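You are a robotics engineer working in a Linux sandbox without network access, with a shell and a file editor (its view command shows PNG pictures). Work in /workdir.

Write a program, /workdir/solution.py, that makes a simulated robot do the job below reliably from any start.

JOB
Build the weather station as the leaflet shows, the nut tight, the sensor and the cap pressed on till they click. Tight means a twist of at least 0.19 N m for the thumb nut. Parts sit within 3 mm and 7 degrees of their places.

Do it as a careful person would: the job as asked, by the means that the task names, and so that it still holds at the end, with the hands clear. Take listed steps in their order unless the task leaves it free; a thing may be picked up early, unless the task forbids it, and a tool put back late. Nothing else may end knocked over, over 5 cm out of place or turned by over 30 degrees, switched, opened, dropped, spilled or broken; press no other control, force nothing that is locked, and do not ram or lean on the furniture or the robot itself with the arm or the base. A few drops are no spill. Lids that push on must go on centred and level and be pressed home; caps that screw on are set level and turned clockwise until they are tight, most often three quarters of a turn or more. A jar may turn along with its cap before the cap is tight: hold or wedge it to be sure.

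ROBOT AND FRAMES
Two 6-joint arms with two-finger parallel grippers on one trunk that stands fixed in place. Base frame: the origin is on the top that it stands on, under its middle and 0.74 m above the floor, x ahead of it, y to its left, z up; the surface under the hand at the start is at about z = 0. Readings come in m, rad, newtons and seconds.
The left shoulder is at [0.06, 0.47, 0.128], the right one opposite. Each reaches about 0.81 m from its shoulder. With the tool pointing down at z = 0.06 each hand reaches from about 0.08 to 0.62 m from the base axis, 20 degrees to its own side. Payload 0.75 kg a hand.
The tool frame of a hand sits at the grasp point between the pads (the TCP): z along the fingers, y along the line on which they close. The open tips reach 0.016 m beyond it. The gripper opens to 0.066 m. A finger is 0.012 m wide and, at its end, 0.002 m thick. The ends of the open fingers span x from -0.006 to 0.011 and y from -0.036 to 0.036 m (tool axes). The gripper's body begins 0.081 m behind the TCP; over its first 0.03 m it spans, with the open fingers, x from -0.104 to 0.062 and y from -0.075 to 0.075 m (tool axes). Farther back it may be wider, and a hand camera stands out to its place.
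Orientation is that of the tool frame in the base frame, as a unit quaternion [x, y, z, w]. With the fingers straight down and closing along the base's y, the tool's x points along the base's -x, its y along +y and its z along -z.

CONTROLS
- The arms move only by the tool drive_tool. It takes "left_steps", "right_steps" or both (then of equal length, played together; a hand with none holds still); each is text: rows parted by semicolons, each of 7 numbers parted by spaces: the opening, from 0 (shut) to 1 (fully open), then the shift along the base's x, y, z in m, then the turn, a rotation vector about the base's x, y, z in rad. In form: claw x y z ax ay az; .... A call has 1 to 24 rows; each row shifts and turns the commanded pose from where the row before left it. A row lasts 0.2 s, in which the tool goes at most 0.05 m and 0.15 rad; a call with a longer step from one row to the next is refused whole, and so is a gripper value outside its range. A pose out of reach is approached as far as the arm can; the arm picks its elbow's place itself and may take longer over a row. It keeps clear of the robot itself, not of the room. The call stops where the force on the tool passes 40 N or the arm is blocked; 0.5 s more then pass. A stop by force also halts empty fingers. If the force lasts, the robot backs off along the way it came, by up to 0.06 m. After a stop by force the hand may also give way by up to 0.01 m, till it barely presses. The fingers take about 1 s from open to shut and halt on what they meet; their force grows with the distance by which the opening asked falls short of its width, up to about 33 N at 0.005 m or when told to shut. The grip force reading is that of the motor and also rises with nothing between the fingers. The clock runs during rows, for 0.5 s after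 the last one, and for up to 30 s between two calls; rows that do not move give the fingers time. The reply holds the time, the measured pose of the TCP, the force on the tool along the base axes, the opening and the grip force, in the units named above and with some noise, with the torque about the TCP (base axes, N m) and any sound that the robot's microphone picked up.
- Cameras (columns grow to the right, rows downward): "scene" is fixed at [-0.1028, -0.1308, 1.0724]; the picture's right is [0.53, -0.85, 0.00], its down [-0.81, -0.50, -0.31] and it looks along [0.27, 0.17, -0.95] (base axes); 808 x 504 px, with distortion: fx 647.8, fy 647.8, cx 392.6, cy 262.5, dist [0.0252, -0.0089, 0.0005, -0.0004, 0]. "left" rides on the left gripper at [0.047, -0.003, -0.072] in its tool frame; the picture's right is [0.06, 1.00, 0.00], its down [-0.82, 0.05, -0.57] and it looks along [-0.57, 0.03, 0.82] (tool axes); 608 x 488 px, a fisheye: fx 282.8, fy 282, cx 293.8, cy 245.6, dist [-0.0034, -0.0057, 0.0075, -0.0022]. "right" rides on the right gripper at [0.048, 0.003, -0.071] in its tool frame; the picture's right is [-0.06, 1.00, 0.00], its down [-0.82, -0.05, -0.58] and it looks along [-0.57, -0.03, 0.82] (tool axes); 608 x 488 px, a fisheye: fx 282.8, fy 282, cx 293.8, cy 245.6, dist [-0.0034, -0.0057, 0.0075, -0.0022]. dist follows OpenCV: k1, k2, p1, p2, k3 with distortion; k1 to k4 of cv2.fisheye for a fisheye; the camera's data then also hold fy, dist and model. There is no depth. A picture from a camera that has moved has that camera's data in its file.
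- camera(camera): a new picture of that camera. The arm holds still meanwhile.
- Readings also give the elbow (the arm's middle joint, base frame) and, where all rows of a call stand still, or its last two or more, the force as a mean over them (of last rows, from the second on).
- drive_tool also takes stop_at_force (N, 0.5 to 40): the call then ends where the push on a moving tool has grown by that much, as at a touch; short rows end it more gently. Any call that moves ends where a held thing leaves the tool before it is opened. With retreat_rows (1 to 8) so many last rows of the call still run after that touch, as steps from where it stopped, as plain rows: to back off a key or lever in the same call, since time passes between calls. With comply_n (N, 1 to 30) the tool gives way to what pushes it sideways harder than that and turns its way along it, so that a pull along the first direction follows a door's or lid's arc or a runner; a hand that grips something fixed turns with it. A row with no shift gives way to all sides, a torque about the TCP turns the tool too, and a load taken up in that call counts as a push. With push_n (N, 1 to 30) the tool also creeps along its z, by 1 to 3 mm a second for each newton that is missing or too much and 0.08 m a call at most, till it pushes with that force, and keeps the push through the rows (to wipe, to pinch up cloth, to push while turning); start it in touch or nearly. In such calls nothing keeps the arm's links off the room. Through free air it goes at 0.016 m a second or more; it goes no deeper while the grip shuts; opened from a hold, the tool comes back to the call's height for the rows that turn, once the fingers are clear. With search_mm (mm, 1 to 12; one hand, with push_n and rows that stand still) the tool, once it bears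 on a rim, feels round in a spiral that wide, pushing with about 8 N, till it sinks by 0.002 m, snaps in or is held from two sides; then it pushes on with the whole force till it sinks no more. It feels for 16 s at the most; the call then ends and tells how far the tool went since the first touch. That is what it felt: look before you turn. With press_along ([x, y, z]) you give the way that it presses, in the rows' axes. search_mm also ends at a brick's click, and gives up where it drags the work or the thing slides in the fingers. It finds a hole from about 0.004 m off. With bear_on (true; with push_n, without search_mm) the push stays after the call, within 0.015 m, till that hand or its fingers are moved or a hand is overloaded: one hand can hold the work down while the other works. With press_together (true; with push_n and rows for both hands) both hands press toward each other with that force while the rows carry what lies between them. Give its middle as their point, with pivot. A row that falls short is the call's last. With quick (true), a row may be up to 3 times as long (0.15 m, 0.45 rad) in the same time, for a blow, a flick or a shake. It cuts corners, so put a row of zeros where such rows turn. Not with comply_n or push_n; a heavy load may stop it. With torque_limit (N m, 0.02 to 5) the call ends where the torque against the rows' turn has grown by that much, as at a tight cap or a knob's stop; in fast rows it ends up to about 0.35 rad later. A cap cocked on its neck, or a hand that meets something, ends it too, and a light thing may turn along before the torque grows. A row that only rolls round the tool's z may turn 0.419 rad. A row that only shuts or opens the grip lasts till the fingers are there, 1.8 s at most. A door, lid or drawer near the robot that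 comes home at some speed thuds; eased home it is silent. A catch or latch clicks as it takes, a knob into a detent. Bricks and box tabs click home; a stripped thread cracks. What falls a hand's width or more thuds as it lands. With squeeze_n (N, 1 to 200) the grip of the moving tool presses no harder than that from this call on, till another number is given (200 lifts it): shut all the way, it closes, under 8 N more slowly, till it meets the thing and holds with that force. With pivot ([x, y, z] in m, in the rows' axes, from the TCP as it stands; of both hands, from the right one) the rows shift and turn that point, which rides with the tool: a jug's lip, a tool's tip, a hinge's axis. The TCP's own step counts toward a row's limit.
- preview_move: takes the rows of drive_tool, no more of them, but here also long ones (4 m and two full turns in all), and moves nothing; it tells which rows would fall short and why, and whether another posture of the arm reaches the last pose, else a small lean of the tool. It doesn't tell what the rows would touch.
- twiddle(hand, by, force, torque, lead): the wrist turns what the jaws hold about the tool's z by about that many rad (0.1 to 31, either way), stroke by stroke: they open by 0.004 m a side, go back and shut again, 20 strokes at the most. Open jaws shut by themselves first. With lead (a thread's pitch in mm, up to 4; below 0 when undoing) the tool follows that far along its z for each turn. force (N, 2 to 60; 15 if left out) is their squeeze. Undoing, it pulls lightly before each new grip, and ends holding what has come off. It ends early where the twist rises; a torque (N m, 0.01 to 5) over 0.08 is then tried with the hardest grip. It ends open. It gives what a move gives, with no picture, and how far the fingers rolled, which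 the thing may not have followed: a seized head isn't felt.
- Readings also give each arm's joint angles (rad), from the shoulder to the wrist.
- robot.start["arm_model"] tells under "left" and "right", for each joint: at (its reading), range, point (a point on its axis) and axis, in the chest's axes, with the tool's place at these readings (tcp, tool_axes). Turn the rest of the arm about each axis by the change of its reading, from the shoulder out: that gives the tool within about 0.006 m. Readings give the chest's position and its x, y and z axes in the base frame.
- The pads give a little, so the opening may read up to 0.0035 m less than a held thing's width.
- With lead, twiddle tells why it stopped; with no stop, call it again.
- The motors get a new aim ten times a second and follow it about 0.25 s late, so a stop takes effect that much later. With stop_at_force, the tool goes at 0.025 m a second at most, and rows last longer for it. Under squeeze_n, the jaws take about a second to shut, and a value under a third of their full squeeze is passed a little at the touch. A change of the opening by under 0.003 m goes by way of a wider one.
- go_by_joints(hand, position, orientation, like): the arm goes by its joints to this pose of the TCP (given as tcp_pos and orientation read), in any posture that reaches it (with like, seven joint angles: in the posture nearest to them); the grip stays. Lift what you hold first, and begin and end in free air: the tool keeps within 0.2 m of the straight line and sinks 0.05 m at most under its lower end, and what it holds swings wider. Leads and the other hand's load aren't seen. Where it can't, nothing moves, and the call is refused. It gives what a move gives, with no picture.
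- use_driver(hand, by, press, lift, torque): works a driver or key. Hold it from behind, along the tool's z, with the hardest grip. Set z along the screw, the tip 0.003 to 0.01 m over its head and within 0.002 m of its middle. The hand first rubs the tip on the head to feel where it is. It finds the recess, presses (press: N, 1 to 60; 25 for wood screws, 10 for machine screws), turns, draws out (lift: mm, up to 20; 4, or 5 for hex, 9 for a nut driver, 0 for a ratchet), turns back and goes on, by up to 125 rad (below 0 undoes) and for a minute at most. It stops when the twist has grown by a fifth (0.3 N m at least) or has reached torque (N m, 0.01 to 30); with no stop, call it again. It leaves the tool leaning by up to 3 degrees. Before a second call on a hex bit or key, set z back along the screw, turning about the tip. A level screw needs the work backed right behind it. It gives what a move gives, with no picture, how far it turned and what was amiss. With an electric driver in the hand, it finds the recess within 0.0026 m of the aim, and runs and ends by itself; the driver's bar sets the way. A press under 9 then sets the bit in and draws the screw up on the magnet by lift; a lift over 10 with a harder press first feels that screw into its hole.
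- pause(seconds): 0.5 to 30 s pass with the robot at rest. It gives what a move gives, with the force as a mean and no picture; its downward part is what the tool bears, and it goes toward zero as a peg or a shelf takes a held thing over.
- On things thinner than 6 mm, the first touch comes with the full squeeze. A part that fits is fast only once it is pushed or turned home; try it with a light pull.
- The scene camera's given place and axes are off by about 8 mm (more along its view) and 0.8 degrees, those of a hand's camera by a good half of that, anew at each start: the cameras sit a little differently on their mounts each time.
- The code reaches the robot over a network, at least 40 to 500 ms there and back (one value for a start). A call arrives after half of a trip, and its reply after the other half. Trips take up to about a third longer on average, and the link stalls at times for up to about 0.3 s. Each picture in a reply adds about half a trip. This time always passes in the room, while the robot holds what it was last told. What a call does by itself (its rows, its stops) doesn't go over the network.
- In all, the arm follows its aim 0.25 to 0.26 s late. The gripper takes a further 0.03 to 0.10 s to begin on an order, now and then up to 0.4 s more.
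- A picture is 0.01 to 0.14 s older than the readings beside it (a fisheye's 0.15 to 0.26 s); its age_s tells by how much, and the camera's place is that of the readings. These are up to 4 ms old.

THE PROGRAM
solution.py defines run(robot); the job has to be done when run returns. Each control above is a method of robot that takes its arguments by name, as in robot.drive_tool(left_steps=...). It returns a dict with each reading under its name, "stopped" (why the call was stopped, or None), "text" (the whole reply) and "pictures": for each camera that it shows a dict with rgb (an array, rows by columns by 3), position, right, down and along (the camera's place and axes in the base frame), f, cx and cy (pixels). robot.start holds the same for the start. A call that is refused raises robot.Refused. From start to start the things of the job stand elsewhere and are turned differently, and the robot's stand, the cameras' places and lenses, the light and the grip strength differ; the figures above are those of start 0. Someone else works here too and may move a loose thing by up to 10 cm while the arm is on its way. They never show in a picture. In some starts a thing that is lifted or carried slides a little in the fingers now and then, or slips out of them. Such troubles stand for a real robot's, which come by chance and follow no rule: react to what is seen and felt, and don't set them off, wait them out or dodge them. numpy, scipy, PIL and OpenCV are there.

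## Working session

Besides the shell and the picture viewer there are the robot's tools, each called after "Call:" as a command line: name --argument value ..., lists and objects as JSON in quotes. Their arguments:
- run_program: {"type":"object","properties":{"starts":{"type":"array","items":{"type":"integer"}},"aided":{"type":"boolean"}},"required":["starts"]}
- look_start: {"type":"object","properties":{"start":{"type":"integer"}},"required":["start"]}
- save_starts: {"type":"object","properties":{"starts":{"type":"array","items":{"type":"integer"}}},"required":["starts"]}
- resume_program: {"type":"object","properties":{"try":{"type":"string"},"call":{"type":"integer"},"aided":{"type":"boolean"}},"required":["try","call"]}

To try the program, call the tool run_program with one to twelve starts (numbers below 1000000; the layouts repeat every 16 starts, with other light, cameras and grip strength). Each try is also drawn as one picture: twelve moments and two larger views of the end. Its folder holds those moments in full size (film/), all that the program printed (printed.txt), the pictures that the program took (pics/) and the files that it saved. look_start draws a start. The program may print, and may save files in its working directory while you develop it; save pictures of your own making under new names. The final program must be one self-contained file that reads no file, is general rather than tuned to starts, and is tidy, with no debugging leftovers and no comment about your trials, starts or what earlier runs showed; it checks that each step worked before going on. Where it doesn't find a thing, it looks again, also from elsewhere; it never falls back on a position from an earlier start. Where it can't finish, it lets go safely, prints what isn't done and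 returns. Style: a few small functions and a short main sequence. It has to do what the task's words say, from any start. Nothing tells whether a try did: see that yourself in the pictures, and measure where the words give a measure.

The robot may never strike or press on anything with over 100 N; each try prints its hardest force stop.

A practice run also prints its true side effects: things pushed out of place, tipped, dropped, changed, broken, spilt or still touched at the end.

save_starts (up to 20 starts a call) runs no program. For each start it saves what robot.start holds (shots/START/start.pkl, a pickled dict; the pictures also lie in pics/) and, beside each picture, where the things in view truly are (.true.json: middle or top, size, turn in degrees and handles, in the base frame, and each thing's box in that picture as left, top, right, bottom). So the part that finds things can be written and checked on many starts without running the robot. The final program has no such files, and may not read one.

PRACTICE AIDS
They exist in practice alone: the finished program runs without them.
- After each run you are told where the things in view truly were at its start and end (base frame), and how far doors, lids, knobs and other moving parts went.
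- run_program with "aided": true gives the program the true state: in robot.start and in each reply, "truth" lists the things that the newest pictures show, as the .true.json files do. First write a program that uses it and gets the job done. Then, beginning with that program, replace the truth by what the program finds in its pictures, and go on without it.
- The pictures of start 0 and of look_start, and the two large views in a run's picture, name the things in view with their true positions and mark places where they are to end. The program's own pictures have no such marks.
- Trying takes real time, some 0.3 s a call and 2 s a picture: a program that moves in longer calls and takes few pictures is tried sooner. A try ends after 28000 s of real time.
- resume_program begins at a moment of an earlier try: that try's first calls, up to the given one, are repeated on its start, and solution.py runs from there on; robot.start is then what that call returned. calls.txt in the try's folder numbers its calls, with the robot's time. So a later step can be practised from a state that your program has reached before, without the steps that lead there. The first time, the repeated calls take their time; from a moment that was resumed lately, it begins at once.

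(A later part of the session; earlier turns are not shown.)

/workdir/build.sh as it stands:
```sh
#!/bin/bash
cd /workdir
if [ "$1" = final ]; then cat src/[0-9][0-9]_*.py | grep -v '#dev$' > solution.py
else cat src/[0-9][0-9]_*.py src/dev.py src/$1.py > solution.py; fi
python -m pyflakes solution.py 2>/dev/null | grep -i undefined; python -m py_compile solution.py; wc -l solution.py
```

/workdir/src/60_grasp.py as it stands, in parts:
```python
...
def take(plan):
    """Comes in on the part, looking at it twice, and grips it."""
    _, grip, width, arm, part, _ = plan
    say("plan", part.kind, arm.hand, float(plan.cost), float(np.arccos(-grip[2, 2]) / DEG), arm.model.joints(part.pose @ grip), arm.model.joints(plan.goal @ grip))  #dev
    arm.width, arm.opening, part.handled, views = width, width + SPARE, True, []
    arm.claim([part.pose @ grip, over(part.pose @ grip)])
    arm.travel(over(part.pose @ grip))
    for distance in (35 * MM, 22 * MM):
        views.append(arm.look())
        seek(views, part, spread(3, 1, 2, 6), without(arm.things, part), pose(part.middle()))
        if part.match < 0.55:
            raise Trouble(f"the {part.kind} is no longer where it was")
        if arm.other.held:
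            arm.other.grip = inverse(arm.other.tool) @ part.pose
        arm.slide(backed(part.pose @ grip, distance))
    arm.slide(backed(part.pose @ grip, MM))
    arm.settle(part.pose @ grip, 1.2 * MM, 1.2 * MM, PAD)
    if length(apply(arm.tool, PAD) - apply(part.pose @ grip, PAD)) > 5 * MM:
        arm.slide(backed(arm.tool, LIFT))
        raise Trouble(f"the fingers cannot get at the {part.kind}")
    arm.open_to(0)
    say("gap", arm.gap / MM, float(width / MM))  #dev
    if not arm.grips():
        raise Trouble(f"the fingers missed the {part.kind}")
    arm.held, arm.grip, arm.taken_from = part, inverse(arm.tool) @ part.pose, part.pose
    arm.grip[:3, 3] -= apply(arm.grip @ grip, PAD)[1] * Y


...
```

```bash
cd /workdir && cat src/42_find.py src/40_fit.py; cat rep.sh seg.sh
```

```text
# ---------------------------------------------------------------- finding things on the table

CELL = 1.6 * MM
TABLE_GRID = np.stack(np.meshgrid(np.arange(-0.18, 0.74, CELL), np.arange(-0.58, 0.58, CELL), indexing="ij"), axis=-1)
PAINT = {"table": (170, 170, 170), "metal": (165, 165, 165), "white": (222, 217, 217), "crease": (222, 217, 217), "grey": (110, 110, 110),
         "black": (40, 40, 40), "hole": (60, 50, 45), "green": (75, 150, 95), "yellow": (205, 170, 80),
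         "blue": (70, 120, 205), "red": (195, 65, 65), "orange": (230, 145, 70), "wood": (220, 200, 165)}
HUES = np.float32([[0.33, 0.33, 0.33], [1.6, -1.6, 0], [0.6, 0.6, -1.2]])
UPRIGHT, ON_FACE, ON_SIDE, UPSIDE_DOWN = np.eye(3), turn(90 * DEG * X), turn(90 * DEG * Y), turn(180 * DEG * X)


def rests(axes, yaws=(0,)):
    return [turn(yaw * DEG * Z) @ axes for yaw in yaws]


ALL_ROUND = range(0, 360, 30)
# How things should lie, and how else they may.
RESTS = {"board": rests(UPRIGHT, range(-108, -71, 3)),
         "foot": rests(UPRIGHT, range(0, 360, 20)),
         "hub": rests(UPRIGHT, range(0, 120, 20)),
         "cup": rests(turn(-10.5 * DEG * Y) @ ON_FACE, range(0, 360, 12)),
         "sensor": rests(UPRIGHT, range(0, 180, 30)) + rests(ON_FACE, ALL_ROUND),
         **dict.fromkeys(("louvre", "roof", "bearing", "nut", "cap"), rests(UPRIGHT))}
FALLEN = {"cup": rests(turn(4 * DEG * Y) @ ON_FACE.T, range(0, 360, 12)),
          "sensor": rests(UPSIDE_DOWN, range(0, 180, 30)) + rests(ON_SIDE, ALL_ROUND),
          **dict.fromkeys(("louvre", "roof"), rests(UPSIDE_DOWN)),
          **dict.fromkeys(("bearing", "cap"), rests(ON_FACE, ALL_ROUND)),
          **dict.fromkeys(("hub", "nut"), rests(UPSIDE_DOWN) + rests(ON_FACE, ALL_ROUND))}
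PARTS = {"foot": 1, "louvre": 4, "roof": 1, "hub": 1, "cup": 3, "bearing": 1, "nut": 1, "cap": 1, "sensor": 1}
TALL = ("post", "stand", "leaflet")
BOARD_TOP, SURE = 11 * MM, 0.7
NOWHERE = pose([9, 9, 0])


def in_hues(image):
    return cv2.GaussianBlur((np.float32(image) - np.float32(PAINT["table"])) @ HUES.T, (0, 0), 0.7)


def table_maps(views, things):
    """The table seen from above, made of the three best views of each place: their median, and the darkest, without glints."""
    layers = np.full((3, *TABLE_GRID.shape[:2], 3), PAINT["table"], np.uint8)
    worths, size = np.zeros(layers.shape[:3], np.float32), TABLE_GRID.shape[1::-1]
    coarse = cv2.resize(TABLE_GRID, (size[0] // 5, size[1] // 5))
    coarse = np.dstack([coarse, 13 * MM + BOARD_TOP * on_board(coarse, things, 12 * MM)])
    for view in views:
        pixels, ways = cv2.resize(np.float32(view.pixels(coarse)), size), view.camera[:3, 3] - coarse
        seen = sample(view.open_area([thing for thing in things if thing.kind in TALL], 4), pixels)
        worth, colours = cv2.resize(np.float32(ways[..., 2] / length(ways) ** 1.5), size) * seen, sample(view.rgb, pixels)
        ground = np.median(colours[worth >= 0.5 * worth.max()][::9], axis=0)
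        colours = cv2.transform(colours, np.diag(PAINT["table"] / np.maximum(ground, 30)))
        cells = np.nonzero(worth > worths.min(axis=0))
        slot = worths[:, *cells].argmin(axis=0)
        layers[slot, *cells], worths[slot, *cells] = colours[cells], worth[cells]
    best = np.take_along_axis(layers, worths.argmax(axis=0)[None, ..., None], axis=0)
    layers = np.float32(np.sort(np.where((worths > 0.6 * worths.max(axis=0))[..., None], layers, best), axis=0))
    wood = on_board(TABLE_GRID, things)
    if wood.any():
        layers[:, wood] *= PAINT["table"] / np.median(layers[1, wood], axis=0)
    return [in_hues(layers[1]), in_hues(layers[0])]


def on_board(points, things, margin=0.0):
    result = np.zeros(points.shape[:-1], bool)
    for board in of_kind(things, "board"):
        result |= np.all(abs((points[..., :2] - board.pose[:2, 3]) @ board.pose[:2, :2]) < np.array([0.12, 0.075]) + margin, axis=-1)
    return result


def of_kind(things, *kinds):
    return [thing for thing in things if thing.kind in kinds]


def without(things, *bodies):
    return [thing for thing in things if thing not in bodies]


def lost(things):
    return [thing for thing in things if thing.pose is NOWHERE]


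def top_view(body, glare):
    """How the body looks in the table's map, washed out by this much glare, and the cell of its origin in that picture."""
    corners = body.corners()[:, :2] / CELL
    rim = 4 + 0.04 * body.radius / CELL
    low, high = np.floor(corners.min(axis=0) - rim).astype(int), np.ceil(corners.max(axis=0) + rim).astype(int)
    image = np.full((*(high - low) * 4, 3), PAINT["table"], np.uint8)
    for solid in sorted(body.shape, key=lambda solid: apply(body.pose, solid.corners)[:, 2].max()):
        points = (apply(body.pose, solid.corners)[:, :2] / CELL - low) * 4 + 1.5
        paint = [value + glare * (255 - value) * (solid.colour != "hole") for value in PAINT[solid.colour]]
        cv2.fillConvexPoly(image, cv2.convexHull(points[:, ::-1].round().astype(np.int32)), paint)
    return in_hues(cv2.resize(image, None, fx=0.25, fy=0.25, interpolation=cv2.INTER_AREA)), -low


def likely_poses(chart, kind, ways, glare):
    """Poses at which the map looks like a thing of this kind that lies in one of these ways, each with its score."""
    for axes in ways.get(kind, []):
        template, origin = top_view(Body(kind, pose(axes=axes)), glare)
        size, evened = template.shape[1::-1], 0.3 if kind == "board" else 0.9
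        template -= evened * template.mean(axis=(0, 1))
        mean, square = (cv2.blur(image, size, anchor=(0, 0)) for image in (chart, chart * chart))
        power, chart_power = np.mean(template ** 2) * 3, (square - evened * (2 - evened) * mean * mean) @ np.ones(3, np.float32)
        score = cv2.matchTemplate(chart, template, cv2.TM_CCORR) / np.prod(size)
        score /= np.sqrt(power * (chart_power + 0.25 * power))[:len(score), :score.shape[1]]
        for _ in range(PARTS.get(kind, 1) + 3):
            _, best, _, cell = cv2.minMaxLoc(score)
            cv2.circle(score, cell, min(size) // 2, 0, -1)
            yield best, pose([*TABLE_GRID[tuple(origin + cell[::-1])], 0], axes)


def best_views(views, body, things, count):
    middle = body.middle()
    clear = [view for view in views if view.shows(view.pixels(middle), 12) and not hidden(view, middle[None], view.hands + things)[0]]
    return sorted(clear, key=lambda view: length(view.camera[:3, 3] - middle) - 0.5 * view.camera[2, 3])[:count]


def resting(kind, frame, things):
    """The pose of a thing of this kind at this place, set down on the table or the board."""
    body = Body(kind, frame)
    return shifted(frame, (BOARD_TOP * on_board(body.middle(), things) - body.corners()[:, 2].min()) * Z)


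def clashes(body, things):
    return any(length((thing.middle() - body.middle())[:2]) < 0.7 * max(thing.shape[0].radius, body.shape[0].radius)
               for thing in of_kind(things, *PARTS))


def refit(views, body, others):
    """Fits the body, near its pose, in the views that show it best, and tells how well it matches."""
    near = [thing for thing in others if length(thing.middle() - body.middle()) < 0.2]
    flat = body.kind in ("board", "foot")
    views = best_views(views, body, near, 8 if flat else 5)
    fit(views, {body: spread(6, 5, 0.5 if flat else 12, 15)}, near, reach=(14 if body.kind == "board" else 7) * MM, play=0.3 * MM)
    for view in views:
        view.locate()
    return body.match


def find(views, charts, body, others, ways, glare):
    """Tries the places where the maps look most like the body till its outline fits."""
    peaks = sorted((peak for chart in charts for peak in likely_poses(chart, body.kind, ways, glare)), key=lambda peak: -peak[0])
    tried = [(0.4 if body.pose is NOWHERE else body.match, body.pose)]
    for _, frame in peaks:
        body.pose = resting(body.kind, frame, others)
        if len(tried) < 30 and tried[-1][0] < 0.85 and not clashes(body, others):
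            tried.append((refit(views, body, others), body.pose))
    body.match, body.pose = max(tried, key=lambda entry: entry[0])


def take_stock(views, things):
    """Keeps the parts that are still where they were, and looks for the others."""
    for part in without(of_kind(things, *PARTS), *lost(things)):
        if refit(views, part, without(things, part)) < 0.55:
            part.pose = NOWHERE
    for kinds in (["board"], PARTS):
        if sought := lost(of_kind(things, *kinds)):
            charts = table_maps(views, things)
            for ways, glare, body in itertools.product((RESTS, FALLEN), (0, 0.75), sought):
                if body.pose is NOWHERE or body.match < SURE:
                    find(views, charts, body, without(things, body), ways, glare)


def find_rest(views, part, others):
    """Tries all the ways in which the part may lie at its place. Fits in which it leans or floats count for less."""
    ways, middle, tried = RESTS[part.kind] + FALLEN[part.kind], part.middle(), []
    for part.pose in [part.pose] + [resting(part.kind, pose(middle - axes @ part.shape[0].middle, axes), others) for axes in ways]:
        refit(views, part, others)
        lean = min(angle_between(part.pose[2, :3], axes[2]) for axes in ways)
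        height = abs(part.pose[2, 3] - resting(part.kind, part.pose, others)[2, 3])
        tried.append((part.match - min(0.3 * lean + 20 * height, 0.15), part.pose if part.match > 0.55 else NOWHERE))
    say("rest", part.kind, [view.n for view in views[-3:]], *[f"{s:.2f} {p[2, :3].round(1)}" for s, p in sorted(tried, key=lambda e: -e[0])[:4]])  #dev
    part.match, part.pose = max(tried, key=lambda entry: entry[0])


def find_leaflet(points):
    """The leaflet is the sloping plane that most points over the table lie on."""
    points = points[(abs(points[:, 2] - 0.16) < 0.12) & (length(points[:, :2] - [0.45, 0]) < 0.5)]
    normals = np.array([turn(yaw * DEG * Z) @ turn(-LEAFLET_LEAN * X) @ -Y for yaw in range(-180, 180, 2)])
    counts = np.array([np.histogram(points @ normal, 100, (-1, 1))[0] for normal in normals])
    best, depth = np.unravel_index(counts.argmax(), counts.shape)
    guess = np.array([*-normals[best, :2], 0.02 * depth - 0.99]) / normals[best, 2]
    slopes, lying = plane_through(points, np.geomspace(0.04, 0.005, 6), guess)
    axes = turn((bearing_of(slopes) - np.pi / 2) * Z)
    middle = np.quantile(points[lying] @ axes[:, 0], [0.002, 0.998]).mean()
    return Body("leaflet", pose(axes @ [middle, -slopes[2] / length(slopes[:2]), 0], axes))


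# ---------------------------------------------------------------- fitting outlines

BRIGHT = np.ones(3) / 3
SHADES = {"white": [BRIGHT, -0.6 * BRIGHT], "metal": [BRIGHT, -BRIGHT], "crease": [BRIGHT, -BRIGHT],
          "black": [-BRIGHT, 0.6 * BRIGHT], "grey": [-BRIGHT], "hole": [-BRIGHT],
          "green": [(-1.1, 1, -0.3)], "red": [(1, -1.3, 0)], "orange": [(1, -0.3, -0.9)], "blue": [(-1.2, 0, 1)],
          "yellow": [(0.5, 0.5, -1.1), BRIGHT / 2], "wood": [(0.9, 0.3, -1)]}


def hidden(view, points, bodies, own=None):
    """Which points lie behind another piece, or before one of their own piece's colour."""
    result = np.zeros(len(points), bool)
    for body in bodies:
        into = inverse(body.pose)
        eye, local = apply(into, view.camera[:3, 3]), apply(into, points)
        for solid in body.shape:
            if solid is not own:
                result |= solid.entered(eye, local) < (1e9 if own and solid.colour == own.colour else 1)
    return result


def visible_outline(view, body, bodies):
    """For each traced piece: its visible outline points, their normals, edges, a pixel's size and the edges' pixels."""
    eye = view.camera[:3, 3]
    for solid in body.shape:
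        if solid.traced:
            points, outward, along = solid.outline(apply(inverse(body.pose), eye))
            points, outward, along = apply(body.pose, points), outward @ body.pose[:3, :3].T, along @ body.pose[:3, :3].T
            pixel = length(points - eye) / view.focal
            probe = points + (1.5 * outward + 5 * unit(eye - points)) * pixel[:, None]
            keep = view.shows(view.pixels(points)) & ~hidden(view, probe, bodies + view.hands, solid)
            size = np.minimum(length(np.cross(along, unit(points - eye))) / pixel, 6)
            if keep.any():
                yield solid, points[keep], outward[keep], along[keep], pixel[keep], size[keep]


def edges_across(view, colour, points, outward, along, pixel, reach):
    """Along each point's normal, by half pixels: where the colour ends, in pixels outward, and how sharply, or 0."""
    steps = np.arange(-reach - 1, reach + 1.1, 0.5)
    line = points[:, None] + outward[:, None] * (pixel[:, None] * steps)[..., None]
    colours = np.mean([sample(view.rgb, view.pixels(line + along[:, None] * s)) for s in (-0.3, 0.3)], axis=0)
    colours = cv2.GaussianBlur(colours, (5, 1), 1.1)
    drop = np.max((colours[:, :-2] - colours[:, 2:]) @ np.transpose(SHADES[colour]), axis=2)
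    before, peak, after = drop[:, :-2], drop[:, 1:-1], drop[:, 2:]
    fine = np.clip(0.25 * (before - after) / np.minimum(before - 2 * peak + after, -1e-6), -0.25, 0.25)
    return steps[2:-2] + fine, peak * (peak >= np.maximum(np.maximum(before, after), 0))


def clearness(sharpness):
    return np.clip((sharpness - 2) / 6, 0, 1)


def best_shift(views, body, bodies, spread):
    """The shift of the body that puts most of its outline on edges in each of the views."""
    stride = max(0.8 * MM, spread.max() / 5)
    shifts = np.stack(np.meshgrid(*[np.arange(-n, n + 1) * stride for n in np.ceil(2.5 * spread / stride)]), axis=-1).reshape(-1, 3)
    odds = length(shifts / spread)
    shifts, scores = shifts[odds < 3], -0.02 * len(views) * odds[odds < 3] ** 2
    for view in views:
        votes, total = 0, 20
        for solid, points, outward, along, pixel, size in visible_outline(view, body, bodies):
            reach = int(length(shifts).max() / pixel.min()) + 2
            sharpness = edges_across(view, solid.colour, points, outward, along, pixel, reach)[1]
            worth = clearness(sharpness) + 0.5 * clearness(sharpness / 4)
            worth = sum(cv2.dilate(worth, np.ones((1, 2 * round(k * stride / pixel.mean()) + 1))) for k in (1, 2)) / 2
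            index = np.rint(shifts @ (2 * outward.T / pixel)).astype(int) + 2 * reach
            votes, total = votes + worth[np.arange(len(points)), index] @ size, total + size.sum()
        scores += votes / total
    return shifts[np.argmax(scores)]


def outline_misses(view, body, bodies, reach):
    """Per outline point: its miss in pixels, the edge's clearness, its length and its slopes for a step of the body."""
    rows = [np.zeros((0, 9))]
    for solid, points, outward, along, pixel, size in visible_outline(view, body, bodies):
        span = np.clip(round(reach / pixel.mean()), 2, 25)
        misses, sharpness = edges_across(view, solid.colour, points, outward, along, pixel, span)
        best = np.arange(len(points)), np.argmax(np.sqrt(sharpness) * np.exp(-0.7 * (misses / span) ** 2), axis=1)
        slopes = np.hstack([outward, np.cross(points - body.pose[:3, 3], outward)]) / pixel[:, None]
        rows.append(np.column_stack([misses[best], clearness(sharpness[best]), size, slopes]))
    rows = np.vstack(rows)
    return rows[:, 0], rows[:, 1], rows[:, 2], rows[:, 3:]


def best_spin(views, body, bodies, span):
    """The body's pose, spun about its z by up to span degrees, that puts most of its outline on edges."""
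    prior, scores = body.pose, {}
    for angle in range(-span, span + 1, 3):
        body.pose = prior @ turned(angle * DEG * Z)
        miss, clear, size = map(np.concatenate, zip(*(outline_misses(view, body, bodies, 1.5 * MM)[:3] for view in views)))
        scores[angle] = size @ (clear / (1 + (miss / 2) ** 2) - 0.4) - 25 * abs(angle) / span
    return prior @ turned(max(scores, key=scores.get) * DEG * Z)


def fit(views, spreads, others=(), reach=None, play=MM):
    """Moves bodies till their outlines lie on the pictures' edges, and notes how much of each does.

    spreads gives for each body how far off its pose may be, along and about the base's axes.
    Edges are sought within reach, else by a vote. Each camera but the last may give way by about play.
    """
    bodies = list(spreads)
    priors, cameras = [body.pose for body in bodies], [view.camera for view in views]
    plays = [[play if view is not views[-1] else 1e-6] * 3 for view in views]
    stiffness = np.concatenate([*spreads.values(), *plays]) ** -2.0
    for body in () if reach else bodies:
        body.pose = shifted(body.pose, best_shift(views, body, bodies + list(others), spreads[body][:3]))
    for span in np.r_[np.geomspace(reach or 2 * MM, 0.8 * MM, 5), 0.6 * MM, 0.6 * MM]:
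        strayed = [step_between(prior, body.pose) for prior, body in zip(priors, bodies)]
        strayed += [view.camera[:3, 3] - camera[:3, 3] for camera, view in zip(cameras, views)]
        system, pull = np.diag(stiffness), -stiffness * np.concatenate(strayed)
        for b, body in enumerate(bodies):
            good = seen = 0
            for v, view in enumerate(views):
                miss, clear, size, slopes = outline_misses(view, body, bodies + list(others), span)
                scale = max(0.8, 0.5 * span * view.focal / length(body.pose[:3, 3] - view.camera[:3, 3]))
                slopes = np.hstack([slopes, -slopes[:, :3]])
                weighted = slopes.T * (0.3 * clear * size / (1 + (miss / scale) ** 2) ** 2 / scale)
                index = np.r_[6 * b + np.arange(6), 6 * len(bodies) + 3 * v + np.arange(3)]
                system[np.ix_(index, index)] += weighted @ slopes
                pull[index] += weighted @ miss
                good, seen = good + np.sum(size * clear * (abs(miss) < 1.2)), seen + size.sum()
            body.match = good / max(seen, 15)
            body.seen = seen  #dev
        change = np.linalg.solve(system, pull)
        for body, step in zip(bodies, change[:6 * len(bodies)].reshape(-1, 6)):
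            body.pose = stepped(body.pose, step)
        for view, step in zip(views, change[6 * len(bodies):].reshape(-1, 3)):
            view.camera = shifted(view.camera, step)


def seek(views, body, spread, others, pivot=None):
    """Fits the body. Unless it matches well, it tries a wider range and turns about the pivot's z for a clearly better fit."""
    prior, cameras = body.pose, [view.camera for view in views]

    def fit_from(start):
        widening, angle = start
        body.pose = pivot @ turned(angle * DEG * Z) @ inverse(pivot) @ prior if angle else prior
        for view, camera in zip(views, cameras):
            view.camera = camera
        fit(views, {body: widening * spread}, others)
        return body.match - 0.1 * (start != (1, 0)) - 0.001 * abs(angle)

    scores = {}
    for start in [(1, 0), (3, 0)] + [(1, sign * angle) for angle in (8, 16, 26, 36) for sign in (1, -1) if pivot is not None]:
        scores[start] = fit_from(start)
        if scores[start] > 0.74:
            return
    fit_from(max(scores, key=scores.get))


def spread(across, up, lean, spin):
    """How far off a pose may be, in mm and degrees."""
    return np.array([across * MM, across * MM, up * MM, lean * DEG, lean * DEG, spin * DEG])
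#!/bin/bash
# rep.sh 033 : troubles and odd texts per run
for d in /workdir/runs/$1_*; do echo "${d##*start}: $(tail -1 $d/printed.txt) $(grep -h 'TEXT' $d/dev.txt | grep -o 'heard: [a-z ]*' | sed 's/heard: \(a \)\?//' | cut -c1-14 | tr '\n' ',')"
grep -h "TROUBLE\|out of reach\|its limit at" $d/dev.txt | grep -v torque | sed 's/\[.succeeds.,//; s/,//g; s/TEXT drive_tool//; s/out of reach approached as far as the arm can//; s/(the readings are[^)]*); the commanded pose is now the measured one//' | tr -d "'" | cut -c1-170 | sed 's/^/    /'; done
#!/bin/bash
# seg.sh run from to [width]
awk -v a=$2 -v b=$3 '$1>=a && $1<=b' /workdir/runs/*$1/dev.txt | grep -vE "^[0-9]+ +(${NO:-settle})" | sed 's/  */ /g; s/\[ /[/g; s/ \]/]/g' | cut -c1-${4:-220}
```

```bash
cd /workdir && sed -i 's/if part.match < 0.55:/if part.match < 0.5:/' src/60_grasp.py && echo -n > load.txt && sed -n 1,62p src/dev.py | grep -n "load.txt" ; ./build.sh f
```

```text
46:    F=open('/workdir/load.txt').read().split(); SS=[pickle.load(open('/workdir/runs/'+f.replace(':','/state_')+'.pkl','rb')) for f in F]; now=robot.start
1912 solution.py
```

Call:
run_program --starts '[64,65,66,67,68,69,70,71,72,73,74,75]'

```text
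start 64: the program ran to its end; ended at 2037 s after 860 calls; force stops 2, the hardest at 40 N; side effects: none; picture: runs/037_start64/film.png
truly, at the start (base frame, m): mast foot middle [0.326, -0.005, 0.086], turned -7.0 degrees; louvre dish middle [0.151, 0.053, 0.008], turned -88.0 degrees; louvre dish middle [0.347, 0.098, 0.008], turned -177.0 degrees; louvre dish middle [0.126, 0.343, 0.008], turned 65.0 degrees; louvre dish middle [0.154, 0.197, 0.008], turned -105.0 degrees; roof dish middle [0.386, 0.27, 0.008], turned 175.0 degrees; ball bearing middle [0.257, -0.2, 0.021], turned -90.0 degrees; rotor hub middle [0.351, -0.411, 0.011], turned -23.0 degrees; wind cup middle [0.415, -0.176, 0.008], turned 55.0 degrees; wind cup middle [0.454, -0.296, 0.008], turned -35.0 degrees; wind cup middle [0.213, -0.2, 0.011], turned 141.0 degrees; humidity sensor middle [0.416, -0.385, 0.01], turned -9.0 degrees; thumb nut middle [0.188, -0.107, 0.007], turned -167.0 degrees; mast cap middle [0.37, 0.207, 0.012], turned 0.0 degrees; parts board middle [0.295, -0.245, 0.014], turned -90.0 degrees; leaflet middle [0.567, -0.024, 0.133], turned -92.0 degrees
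truly, at the end (base frame, m): mast foot middle [0.244, -0.025, 0.086], turned -33.0 degrees; louvre dish middle [0.244, -0.025, 0.068], turned 143.0 degrees; louvre dish middle [0.244, -0.025, 0.084], turned 8.0 degrees; louvre dish middle [0.244, -0.025, 0.1], turned -82.0 degrees; louvre dish middle [0.244, -0.025, 0.052], turned 98.0 degrees; roof dish middle [0.244, -0.025, 0.116], turned -158.0 degrees; rotor hub middle [0.244, -0.024, 0.151], turned 106.0 degrees; wind cup middle [0.286, -0.039, 0.166], turned -14.0 degrees; wind cup middle [0.236, 0.02, 0.166], turned 106.0 degrees; wind cup middle [0.21, -0.053, 0.166], turned -134.0 degrees; humidity sensor middle [0.234, -0.04, 0.029], turned 148.0 degrees; thumb nut middle [0.244, -0.025, 0.131], turned -41.0 degrees; mast cap middle [0.244, -0.025, 0.176], turned -122.0 degrees; parts board middle [0.295, -0.246, 0.014], turned -90.0 degrees
Trouble: the louvre is no longer where it was
left 0 t=2037 cpu=441

start 65: the program ran to its end; ended at 2430 s after 1014 calls; force stops 0; side effects: none; picture: runs/037_start65/film.png
truly, at the start (base frame, m): mast foot middle [0.308, 0.021, 0.086], turned -87.0 degrees; louvre dish middle [0.07, 0.132, 0.008], turned -28.0 degrees; louvre dish middle [0.329, 0.132, 0.008], turned 164.0 degrees; louvre dish middle [0.364, 0.256, 0.008], turned -5.0 degrees; louvre dish middle [0.183, 0.271, 0.008], turned 106.0 degrees; roof dish middle [0.338, 0.394, 0.008], turned 155.0 degrees; ball bearing middle [0.264, -0.151, 0.021], turned -90.0 degrees; rotor hub middle [0.207, -0.259, 0.017], turned -142.0 degrees; wind cup middle [0.481, -0.195, 0.008], turned 58.0 degrees; wind cup middle [0.192, 0.035, 0.008], turned 29.0 degrees; wind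 cup middle [0.12, -0.097, 0.008], turned 102.0 degrees; humidity sensor middle [0.395, -0.05, 0.01], turned 14.0 degrees; thumb nut middle [0.173, -0.085, 0.007], turned 1.0 degrees; mast cap middle [0.226, 0.169, 0.012], turned -102.0 degrees; parts board middle [0.302, -0.196, 0.014], turned -90.0 degrees; leaflet middle [0.546, 0.119, 0.133], turned -85.0 degrees
truly, at the end (base frame, m): mast foot middle [0.252, 0.043, 0.086], turned -151.0 degrees; louvre dish middle [0.252, 0.043, 0.068], turned -114.0 degrees; louvre dish middle [0.252, 0.044, 0.1], turned -41.0 degrees; louvre dish middle [0.252, 0.043, 0.084], turned 111.0 degrees; louvre dish middle [0.252, 0.043, 0.052], turned 21.0 degrees; roof dish middle [0.252, 0.044, 0.116], turned -16.0 degrees; rotor hub middle [0.252, 0.043, 0.151], turned 146.0 degrees; wind cup middle [0.218, 0.072, 0.166], turned 146.0 degrees; wind cup middle [0.294, 0.059, 0.166], turned 26.0 degrees; wind cup middle [0.245, -0.001, 0.166], turned -94.0 degrees; humidity sensor middle [0.243, 0.06, 0.029], turned -150.0 degrees; thumb nut middle [0.252, 0.043, 0.131], turned 170.0 degrees; mast cap middle [0.252, 0.043, 0.176], turned -138.0 degrees; parts board middle [0.302, -0.197, 0.014], turned -90.0 degrees; leaflet middle [0.546, 0.119, 0.133], turned -85.0 degrees
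Trouble: the cup is no longer where it was
Trouble: the left arm finds no free way
Trouble: the left arm finds no free way
left 0 t=2430 cpu=566

start 66: the program ran to its end; ended at 1780 s after 786 calls; force stops 0; side effects: none; picture: runs/037_start66/film.png
truly, at the start (base frame, m): mast foot middle [0.25, 0.007, 0.086], turned -8.0 degrees; louvre dish middle [0.145, 0.216, 0.008], turned 19.0 degrees; louvre dish middle [0.377, -0.019, 0.008], turned 172.0 degrees; louvre dish middle [0.184, 0.345, 0.008], turned -68.0 degrees; louvre dish middle [0.33, 0.187, 0.008], turned -26.0 degrees; roof dish middle [0.135, -0.01, 0.008], turned 39.0 degrees; ball bearing middle [0.257, -0.2, 0.021], turned -90.0 degrees; rotor hub middle [0.428, -0.337, 0.011], turned -165.0 degrees; wind cup middle [0.115, -0.109, 0.008], turned 118.0 degrees; wind cup middle [0.342, -0.187, 0.018], turned 169.0 degrees; wind cup middle [0.383, -0.132, 0.008], turned -48.0 degrees; humidity sensor middle [0.39, -0.266, 0.01], turned 5.0 degrees; thumb nut middle [0.178, -0.249, 0.007], turned -165.0 degrees; mast cap middle [0.367, -0.076, 0.012], turned 71.0 degrees; parts board middle [0.295, -0.245, 0.014], turned -90.0 degrees; leaflet middle [0.574, -0.056, 0.133], turned -91.0 degrees
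truly, at the end (base frame, m): mast foot middle [0.219, 0.073, 0.086], turned -19.0 degrees; louvre dish middle [0.219, 0.073, 0.052], turned 119.0 degrees; louvre dish middle [0.219, 0.073, 0.1], turned -60.0 degrees; louvre dish middle [0.219, 0.073, 0.084], turned -150.0 degrees; louvre dish middle [0.219, 0.073, 0.068], turned -151.0 degrees; roof dish middle [0.219, 0.073, 0.116], turned -99.0 degrees; rotor hub middle [0.219, 0.073, 0.151], turned 33.0 degrees; wind cup middle [0.259, 0.093, 0.166], turned 33.0 degrees; wind cup middle [0.217, 0.028, 0.166], turned -87.0 degrees; wind cup middle [0.182, 0.097, 0.166], turned 153.0 degrees; humidity sensor middle [0.213, 0.055, 0.029], turned -21.0 degrees; mast cap middle [0.219, 0.073, 0.176], turned 147.0 degrees; parts board middle [0.294, -0.245, 0.014], turned -90.0 degrees
left 0 t=1780 cpu=430

start 67: the program ran to its end; ended at 1992 s after 882 calls; force stops 0; side effects: none; picture: runs/037_start67/film.png
truly, at the start (base frame, m): mast foot middle [0.127, -0.011, 0.086], turned 92.0 degrees; louvre dish middle [0.263, 0.012, 0.008], turned -95.0 degrees; louvre dish middle [-0.003, 0.167, 0.008], turned -122.0 degrees; louvre dish middle [0.069, 0.285, 0.008], turned 107.0 degrees; louvre dish middle [0.171, 0.247, 0.008], turned 75.0 degrees; roof dish middle [0.278, 0.332, 0.008], turned -17.0 degrees; ball bearing middle [0.107, -0.2, 0.021], turned -90.0 degrees; rotor hub middle [0.151, -0.27, 0.022], turned -169.0 degrees; wind cup middle [-0.084, -0.245, 0.008], turned -152.0 degrees; wind cup middle [0.309, -0.292, 0.008], turned -83.0 degrees; wind cup middle [0.275, -0.212, 0.008], turned 17.0 degrees; humidity sensor middle [0.232, 0.065, 0.01], turned -35.0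 degrees; thumb nut middle [0.238, -0.104, 0.007], turned 120.0 degrees; mast cap middle [0.301, -0.408, 0.012], turned 121.0 degrees; leaflet middle [0.432, 0.043, 0.133], turned -96.0 degrees; parts board middle [0.145, -0.245, 0.014], turned -90.0 degrees
truly, at the end (base frame, m): mast foot middle [0.177, -0.042, 0.086], turned 33.0 degrees; louvre dish middle [0.177, -0.042, 0.1], turned -42.0 degrees; louvre dish middle [0.177, -0.043, 0.052], turned -86.0 degrees; louvre dish middle [0.177, -0.042, 0.084], turned 48.0 degrees; louvre dish middle [0.177, -0.043, 0.068], turned -42.0 degrees; roof dish middle [0.177, -0.043, 0.116], turned 39.0 degrees; rotor hub middle [0.177, -0.042, 0.151], turned -137.0 degrees; wind cup middle [0.218, -0.06, 0.166], turned -17.0 degrees; wind cup middle [0.171, 0.002, 0.166], turned 103.0 degrees; wind cup middle [0.141, -0.069, 0.166], turned -137.0 degrees; humidity sensor middle [0.187, -0.058, 0.029], turned -147.0 degrees; mast cap middle [0.177, -0.042, 0.176], turned 45.0 degrees; parts board middle [0.145, -0.245, 0.014], turned -90.0 degrees; leaflet middle [0.432, 0.043, 0.133], turned -96.0 degrees
Trouble: the louvre is no longer where it was
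left 0 t=1992 cpu=488

start 68: the program ran to its end; ended at 2956 s after 1277 calls; force stops 0; side effects: none; picture: runs/037_start68/film.png
truly, at the start (base frame, m): mast foot middle [0.245, 0.019, 0.086], turned -118.0 degrees; louvre dish middle [0.374, 0.327, 0.008], turned 106.0 degrees; louvre dish middle [0.278, 0.279, 0.008], turned 22.0 degrees; louvre dish middle [0.077, 0.135, 0.008], turned 167.0 degrees; louvre dish middle [0.159, 0.225, 0.008], turned 159.0 degrees; roof dish middle [0.323, 0.451, 0.008], turned -153.0 degrees; ball bearing middle [0.207, -0.15, 0.021], turned -90.0 degrees; rotor hub middle [0.155, -0.272, 0.017], turned 112.0 degrees; wind cup middle [0.375, -0.134, 0.008], turned -103.0 degrees; wind cup middle [0.384, 0.075, 0.008], turned -158.0 degrees; wind cup middle [0.068, -0.031, 0.008], turned -142.0 degrees; humidity sensor middle [0.235, -0.215, 0.021], turned -53.0 degrees; thumb nut middle [0.371, -0.281, 0.007], turned -21.0 degrees; mast cap middle [0.217, 0.16, 0.012], turned 118.0 degrees; parts board middle [0.245, -0.195, 0.014], turned -90.0 degrees; leaflet middle [0.544, 0.029, 0.133], turned -87.0 degrees
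truly, at the end (base frame, m): mast foot middle [0.224, 0.065, 0.086], turned -79.0 degrees; louvre dish middle [0.223, 0.065, 0.1], turned -129.0 degrees; louvre dish middle [0.223, 0.065, 0.084], turned 173.0 degrees; louvre dish middle [0.223, 0.065, 0.068], turned 38.0 degrees; louvre dish middle [0.224, 0.065, 0.052], turned 91.0 degrees; roof dish middle [0.223, 0.065, 0.116], turned 166.0 degrees; rotor hub middle [0.224, 0.065, 0.151], turned -133.0 degrees; wind cup middle [0.266, 0.051, 0.166], turned -13.0 degrees; wind cup middle [0.214, 0.109, 0.166], turned 107.0 degrees; wind cup middle [0.191, 0.035, 0.166], turned -133.0 degrees; humidity sensor middle [0.205, 0.061, 0.029], turned 98.0 degrees; mast cap middle [0.224, 0.065, 0.176], turned 152.0 degrees; parts board middle [0.245, -0.195, 0.014], turned -90.0 degrees
solution.py:1374: RuntimeWarning: invalid value encountered in arccos
  say("plan", part.kind, arm.hand, float(plan.cost), float(np.arccos(-grip[2, 2]) / DEG), arm.model.joints(part.pose @ grip), arm.model.joints(plan.goal @ grip))  #dev
Trouble: the cup is no longer where it was
Trouble: the cup is no longer where it was
Trouble: the cup is no longer where it was
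Trouble: the right arm did not get where it was sent
Trouble: the right arm finds no way back
left 0 t=2956 cpu=752

start 69: the program ran to its end; ended at 1831 s after 843 calls; force stops 0; side effects: none; picture: runs/037_start69/film.png
truly, at the start (base frame, m): mast foot middle [0.256, 0.125, 0.086], turned -85.0 degrees; louvre dish middle [0.27, 0.306, 0.008], turned 115.0 degrees; louvre dish middle [0.406, 0.034, 0.008], turned 94.0 degrees; louvre dish middle [0.35, 0.465, 0.008], turned 24.0 degrees; louvre dish middle [0.393, 0.269, 0.008], turned -9.0 degrees; roof dish middle [0.233, 0.441, 0.008], turned -125.0 degrees; ball bearing middle [0.257, -0.1, 0.021], turned -90.0 degrees; rotor hub middle [0.397, -0.246, 0.011], turned -68.0 degrees; wind cup middle [0.408, -0.078, 0.008], turned -144.0 degrees; wind cup middle [0.088, 0.099, 0.008], turned 107.0 degrees; wind cup middle [0.414, -0.373, 0.008], turned 4.0 degrees; humidity sensor middle [0.35, 0.017, 0.01], turned 79.0 degrees; thumb nut middle [0.343, 0.089, 0.007], turned 119.0 degrees; mast cap middle [0.075, -0.151, 0.012], turned -20.0 degrees; parts board middle [0.295, -0.145, 0.014], turned -90.0 degrees; leaflet middle [0.572, 0.13, 0.133], turned -85.0 degrees
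truly, at the end (base frame, m): mast foot middle [0.206, 0.104, 0.086], turned -141.0 degrees; louvre dish middle [0.205, 0.104, 0.052], turned -117.0 degrees; louvre dish middle [0.205, 0.104, 0.084], turned -144.0 degrees; louvre dish middle [0.206, 0.104, 0.1], turned 36.0 degrees; louvre dish middle [0.205, 0.104, 0.068], turned -162.0 degrees; roof dish middle [0.205, 0.104, 0.116], turned 35.0 degrees; rotor hub middle [0.205, 0.104, 0.151], turned 116.0 degrees; wind cup middle [0.177, 0.07, 0.166], turned -124.0 degrees; wind cup middle [0.249, 0.097, 0.166], turned -4.0 degrees; wind cup middle [0.19, 0.146, 0.166], turned 116.0 degrees; humidity sensor middle [0.194, 0.119, 0.029], turned -142.0 degrees; thumb nut middle [0.206, 0.104, 0.131], turned -52.0 degrees; mast cap middle [0.206, 0.104, 0.176], turned 12.0 degrees; parts board middle [0.295, -0.145, 0.014], turned -90.0 degrees; leaflet middle [0.572, 0.13, 0.133], turned -85.0 degrees
Trouble: the foot is not where it should be
left 0 t=1831 cpu=428

start 70: the program ran to its end; ended at 1810 s after 808 calls; force stops 0; side effects: none; picture: runs/037_start70/film.png
truly, at the start (base frame, m): mast foot middle [0.24, 0.069, 0.086], turned -102.0 degrees; louvre dish middle [0.228, 0.299, 0.008], turned 156.0 degrees; louvre dish middle [0.281, 0.195, 0.008], turned 110.0 degrees; louvre dish middle [0.268, 0.418, 0.008], turned -119.0 degrees; louvre dish middle [0.427, 0.29, 0.008], turned 87.0 degrees; roof dish middle [0.125, 0.288, 0.008], turned -151.0 degrees; ball bearing middle [0.266, -0.085, 0.021], turned -87.0 degrees; rotor hub middle [0.224, -0.153, 0.019], turned 179.0 degrees; wind cup middle [0.416, -0.059, 0.008], turned 118.0 degrees; wind cup middle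 [0.236, -0.355, 0.008], turned 65.0 degrees; wind cup middle [0.374, -0.372, 0.008], turned -35.0 degrees; humidity sensor middle [0.296, -0.227, 0.021], turned -63.0 degrees; thumb nut middle [0.166, -0.103, 0.007], turned 49.0 degrees; mast cap middle [0.364, 0.044, 0.012], turned 17.0 degrees; parts board middle [0.307, -0.128, 0.014], turned -87.0 degrees; leaflet middle [0.574, 0.0, 0.133], turned -91.0 degrees
truly, at the end (base frame, m): mast foot middle [0.196, 0.095, 0.086], turned -84.0 degrees; louvre dish middle [0.196, 0.096, 0.068], turned -29.0 degrees; louvre dish middle [0.196, 0.095, 0.084], turned -86.0 degrees; louvre dish middle [0.196, 0.095, 0.052], turned 59.0 degrees; louvre dish middle [0.196, 0.095, 0.1], turned -176.0 degrees; roof dish middle [0.196, 0.096, 0.116], turned 90.0 degrees; rotor hub middle [0.196, 0.095, 0.151], turned -135.0 degrees; wind cup middle [0.161, 0.067, 0.166], turned -135.0 degrees; wind cup middle [0.238, 0.079, 0.166], turned -15.0 degrees; wind cup middle [0.189, 0.139, 0.166], turned 105.0 degrees; humidity sensor middle [0.177, 0.093, 0.029], turned -81.0 degrees; mast cap middle [0.196, 0.095, 0.176], turned -10.0 degrees; parts board middle [0.307, -0.127, 0.014], turned -87.0 degrees
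left 0 t=1810 cpu=442

start 71: the program ran to its end; ended at 2319 s after 1062 calls; force stops 0; side effects: none; picture: runs/037_start71/film.png
truly, at the start (base frame, m): mast foot middle [0.157, 0.052, 0.086], turned 113.0 degrees; louvre dish middle [-0.013, 0.105, 0.008], turned -114.0 degrees; louvre dish middle [0.196, 0.173, 0.008], turned 21.0 degrees; louvre dish middle [0.009, 0.274, 0.008], turned 121.0 degrees; louvre dish middle [0.165, 0.281, 0.008], turned 87.0 degrees; roof dish middle [0.265, 0.364, 0.008], turned 161.0 degrees; ball bearing middle [0.137, -0.208, 0.021], turned -91.0 degrees; rotor hub middle [0.078, -0.318, 0.017], turned 81.0 degrees; wind cup middle [0.206, -0.064, 0.008], turned -146.0 degrees; wind cup middle [0.372, -0.28, 0.008], turned -43.0 degrees; wind cup middle [0.328, -0.382, 0.008], turned -14.0 degrees; humidity sensor middle [0.073, -0.14, 0.01], turned 48.0 degrees; thumb nut middle [0.317, -0.094, 0.007], turned 129.0 degrees; mast cap middle [0.361, -0.186, 0.012], turned 34.0 degrees; leaflet middle [0.497, 0.026, 0.133], turned -88.0 degrees; parts board middle [0.174, -0.253, 0.014], turned -91.0 degrees
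truly, at the end (base frame, m): mast foot middle [0.205, 0.041, 0.086], turned 38.0 degrees; louvre dish middle [0.205, 0.041, 0.084], turned 9.0 degrees; louvre dish middle [0.205, 0.041, 0.052], turned -167.0 degrees; louvre dish middle [0.205, 0.041, 0.1], turned 54.0 degrees; louvre dish middle [0.205, 0.041, 0.068], turned -167.0 degrees; roof dish middle [0.205, 0.041, 0.116], turned -26.0 degrees; rotor hub middle [0.205, 0.04, 0.151], turned 0.0 degrees; wind cup middle [0.179, 0.004, 0.166], turned -120.0 degrees; wind cup middle [0.187, 0.081, 0.166], turned 120.0 degrees; wind cup middle [0.25, 0.036, 0.166], turned 0.0 degrees; humidity sensor middle [0.217, 0.026, 0.029], turned 40.0 degrees; mast cap middle [0.205, 0.041, 0.176], turned 54.0 degrees; parts board middle [0.174, -0.254, 0.014], turned -91.0 degrees; leaflet middle [0.497, 0.026, 0.133], turned -88.0 degrees
Trouble: the sensor is not where it should be
Trouble: the fingers missed the louvre
Trouble: the cup is no longer where it was
left 0 t=2319 cpu=465

start 72: the program ran to its end; ended at 2200 s after 887 calls; force stops 0; side effects: none; picture: runs/037_start72/film.png
truly, at the start (base frame, m): mast foot middle [0.291, -0.004, 0.086], turned 103.0 degrees; louvre dish middle [0.228, 0.343, 0.008], turned 38.0 degrees; louvre dish middle [0.316, 0.346, 0.008], turned 0.0 degrees; louvre dish middle [0.367, 0.187, 0.008], turned -149.0 degrees; louvre dish middle [0.092, 0.194, 0.008], turned 77.0 degrees; roof dish middle [0.273, 0.114, 0.008], turned 67.0 degrees; ball bearing middle [0.257, -0.2, 0.021], turned -90.0 degrees; rotor hub middle [0.173, -0.153, 0.011], turned 163.0 degrees; wind cup middle [0.09, 0.096, 0.008], turned 122.0 degrees; wind cup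 middle [0.246, -0.306, 0.018], turned -7.0 degrees; wind cup middle [0.414, -0.219, 0.008], turned 43.0 degrees; humidity sensor middle [0.371, -0.396, 0.01], turned -71.0 degrees; thumb nut middle [0.285, -0.334, 0.018], turned -169.0 degrees; mast cap middle [0.175, -0.422, 0.012], turned -156.0 degrees; leaflet middle [0.548, -0.102, 0.133], turned -87.0 degrees; parts board middle [0.295, -0.245, 0.014], turned -90.0 degrees
truly, at the end (base frame, m): mast foot middle [0.21, -0.031, 0.086], turned 3.0 degrees; louvre dish middle [0.21, -0.032, 0.068], turned -76.0 degrees; louvre dish middle [0.21, -0.032, 0.052], turned 104.0 degrees; louvre dish middle [0.21, -0.032, 0.084], turned 149.0 degrees; louvre dish middle [0.21, -0.031, 0.1], turned -171.0 degrees; roof dish middle [0.21, -0.032, 0.116], turned 26.0 degrees; rotor hub middle [0.21, -0.032, 0.151], turned 120.0 degrees; wind cup middle [0.254, -0.036, 0.166], turned 0.0 degrees; wind cup middle [0.191, 0.009, 0.166], turned 120.0 degrees; wind cup middle [0.184, -0.068, 0.166], turned -120.0 degrees; humidity sensor middle [0.211, -0.05, 0.029], turned 1.0 degrees; thumb nut middle [0.21, -0.031, 0.131], turned 3.0 degrees; mast cap middle [0.21, -0.031, 0.176], turned -123.0 degrees; parts board middle [0.295, -0.246, 0.014], turned -90.0 degrees; leaflet middle [0.548, -0.102, 0.133], turned -87.0 degrees
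left 0 t=2200 cpu=473

start 73: the program ran to its end; ended at 3918 s after 1843 calls; force stops 0; side effects: none; picture: runs/037_start73/film.png
truly, at the start (base frame, m): mast foot middle [0.135, 0.003, 0.086], turned 72.0 degrees; louvre dish middle [0.104, 0.16, 0.008], turned 21.0 degrees; louvre dish middle [0.103, 0.352, 0.008], turned -97.0 degrees; louvre dish middle [0.26, 0.093, 0.008], turned 172.0 degrees; louvre dish middle [0.311, 0.301, 0.008], turned -128.0 degrees; roof dish middle [0.212, 0.198, 0.008], turned -36.0 degrees; ball bearing middle [0.207, -0.2, 0.021], turned -90.0 degrees; rotor hub middle [0.194, -0.279, 0.022], turned -136.0 degrees; wind cup middle [0.031, -0.216, 0.008], turned -131.0 degrees; wind cup middle [0.333, -0.166, 0.011], turned 1.0 degrees; wind cup middle [0.322, -0.041, 0.008], turned 53.0 degrees; humidity sensor middle [0.182, -0.395, 0.005], turned 154.0 degrees; thumb nut middle [0.162, -0.101, 0.007], turned -104.0 degrees; mast cap middle [0.444, -0.336, 0.012], turned -39.0 degrees; leaflet middle [0.519, 0.065, 0.133], turned -94.0 degrees; parts board middle [0.245, -0.245, 0.014], turned -90.0 degrees
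truly, at the end (base frame, m): mast foot middle [0.193, 0.037, 0.086], turned 17.0 degrees; louvre dish middle [0.193, 0.037, 0.068], turned 55.0 degrees; louvre dish middle [0.193, 0.037, 0.1], turned 145.0 degrees; louvre dish middle [0.193, 0.037, 0.084], turned 55.0 degrees; louvre dish middle [0.192, 0.037, 0.052], turned 123.0 degrees; roof dish middle [0.193, 0.037, 0.116], turned 55.0 degrees; ball bearing middle [0.217, -0.189, 0.018], turned -86.0 degrees; rotor hub middle [0.194, -0.279, 0.022], turned -136.0 degrees; wind cup middle [0.031, -0.216, 0.008], turned -131.0 degrees; wind cup middle [0.333, -0.166, 0.011], turned 1.0 degrees; wind cup middle [0.322, -0.041, 0.008], turned 53.0 degrees; humidity sensor middle [0.198, 0.019, 0.029], turned 19.0 degrees; thumb nut middle [0.193, 0.037, 0.131], turned 104.0 degrees; mast cap middle [0.444, -0.336, 0.012], turned -39.0 degrees; parts board middle [0.245, -0.245, 0.014], turned -90.0 degrees; leaflet middle [0.519, 0.065, 0.133], turned -94.0 degrees
Trouble: the sensor is not where it should be
Trouble: the bearing does not go into its place
Trouble: the bearing does not go into its place
Trouble: the bearing does not go into its place
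Trouble: the bearing does not go into its place
Trouble: the bearing does not go into its place
Trouble: the bearing does not go into its place
left 6 t=3917 cpu=970

start 74: the program ran to its end; ended at 1900 s after 810 calls; force stops 0; side effects: none; picture: runs/037_start74/film.png
truly, at the start (base frame, m): mast foot middle [0.223, 0.023, 0.086], turned 63.0 degrees; louvre dish middle [0.231, 0.142, 0.008], turned -4.0 degrees; louvre dish middle [0.34, 0.161, 0.008], turned -133.0 degrees; louvre dish middle [0.204, 0.33, 0.008], turned -90.0 degrees; louvre dish middle [0.366, 0.365, 0.008], turned 9.0 degrees; roof dish middle [0.279, 0.341, 0.008], turned 80.0 degrees; ball bearing middle [0.257, -0.15, 0.021], turned -90.0 degrees; rotor hub middle [0.411, -0.213, 0.011], turned -150.0 degrees; wind cup middle [0.336, -0.385, 0.008], turned -166.0 degrees; wind cup middle [0.442, -0.029, 0.008], turned 100.0 degrees; wind cup middle [0.226, -0.326, 0.009], turned -50.0 degrees; humidity sensor middle [0.369, -0.004, 0.01], turned -72.0 degrees; thumb nut middle [0.174, -0.192, 0.007], turned 126.0 degrees; mast cap middle [0.107, -0.145, 0.012], turned 180.0 degrees; parts board middle [0.295, -0.195, 0.014], turned -90.0 degrees; leaflet middle [0.588, -0.081, 0.133], turned -89.0 degrees
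truly, at the end (base frame, m): mast foot middle [0.215, 0.046, 0.086], turned 42.0 degrees; louvre dish middle [0.215, 0.046, 0.068], turned 129.0 degrees; louvre dish middle [0.215, 0.046, 0.1], turned 68.0 degrees; louvre dish middle [0.215, 0.046, 0.084], turned -67.0 degrees; louvre dish middle [0.215, 0.046, 0.052], turned -96.0 degrees; roof dish middle [0.215, 0.047, 0.116], turned 66.0 degrees; rotor hub middle [0.215, 0.046, 0.151], turned 0.0 degrees; wind cup middle [0.259, 0.042, 0.166], turned 0.0 degrees; wind cup middle [0.197, 0.087, 0.166], turned 120.0 degrees; wind cup middle [0.189, 0.01, 0.166], turned -120.0 degrees; humidity sensor middle [0.228, 0.032, 0.029], turned 40.0 degrees; mast cap middle [0.215, 0.046, 0.176], turned -103.0 degrees; parts board middle [0.295, -0.195, 0.014], turned -90.0 degrees
Trouble: the fingers missed the cup
left 0 t=1899 cpu=508

start 75: the program ran to its end; ended at 2041 s after 916 calls; force stops 0; side effects: none; picture: runs/037_start75/film.png
truly, at the start (base frame, m): mast foot middle [0.211, 0.034, 0.086], turned -96.0 degrees; louvre dish middle [0.146, 0.138, 0.008], turned -77.0 degrees; louvre dish middle [0.027, 0.325, 0.008], turned 33.0 degrees; louvre dish middle [0.024, 0.109, 0.008], turned -80.0 degrees; louvre dish middle [0.288, 0.271, 0.008], turned -144.0 degrees; roof dish middle [0.231, 0.436, 0.008], turned -159.0 degrees; ball bearing middle [0.207, -0.15, 0.021], turned -90.0 degrees; rotor hub middle [0.317, -0.009, 0.011], turned 49.0 degrees; wind cup middle [0.243, 0.156, 0.008], turned -151.0 degrees; wind cup middle [0.275, -0.221, 0.019], turned 11.0 degrees; wind cup middle [0.02, -0.216, 0.008], turned -10.0 degrees; humidity sensor middle [0.135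, 0.064, 0.01], turned -130.0 degrees; thumb nut middle [0.15, -0.113, 0.007], turned -172.0 degrees; mast cap middle [0.385, -0.34, 0.012], turned -93.0 degrees; leaflet middle [0.506, -0.013, 0.133], turned -79.0 degrees; parts board middle [0.245, -0.195, 0.014], turned -90.0 degrees
truly, at the end (base frame, m): mast foot middle [0.191, 0.057, 0.086], turned -125.0 degrees; louvre dish middle [0.191, 0.057, 0.084], turned -65.0 degrees; louvre dish middle [0.191, 0.057, 0.1], turned -20.0 degrees; louvre dish middle [0.191, 0.057, 0.068], turned 179.0 degrees; louvre dish middle [0.191, 0.057, 0.052], turned 134.0 degrees; roof dish middle [0.191, 0.057, 0.116], turned 26.0 degrees; rotor hub middle [0.191, 0.057, 0.151], turned 88.0 degrees; wind cup middle [0.197, 0.101, 0.166], turned 88.0 degrees; wind cup middle [0.15, 0.039, 0.166], turned -152.0 degrees; wind cup middle [0.226, 0.029, 0.166], turned -32.0 degrees; humidity sensor middle [0.175, 0.067, 0.029], turned -125.0 degrees; thumb nut middle [0.191, 0.057, 0.131], turned -31.0 degrees; mast cap middle [0.191, 0.057, 0.176], turned -71.0 degrees; parts board middle [0.245, -0.195, 0.014], turned -90.0 degrees
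Trouble: the rotor is not where it should be
left 0 t=2040 cpu=500
```

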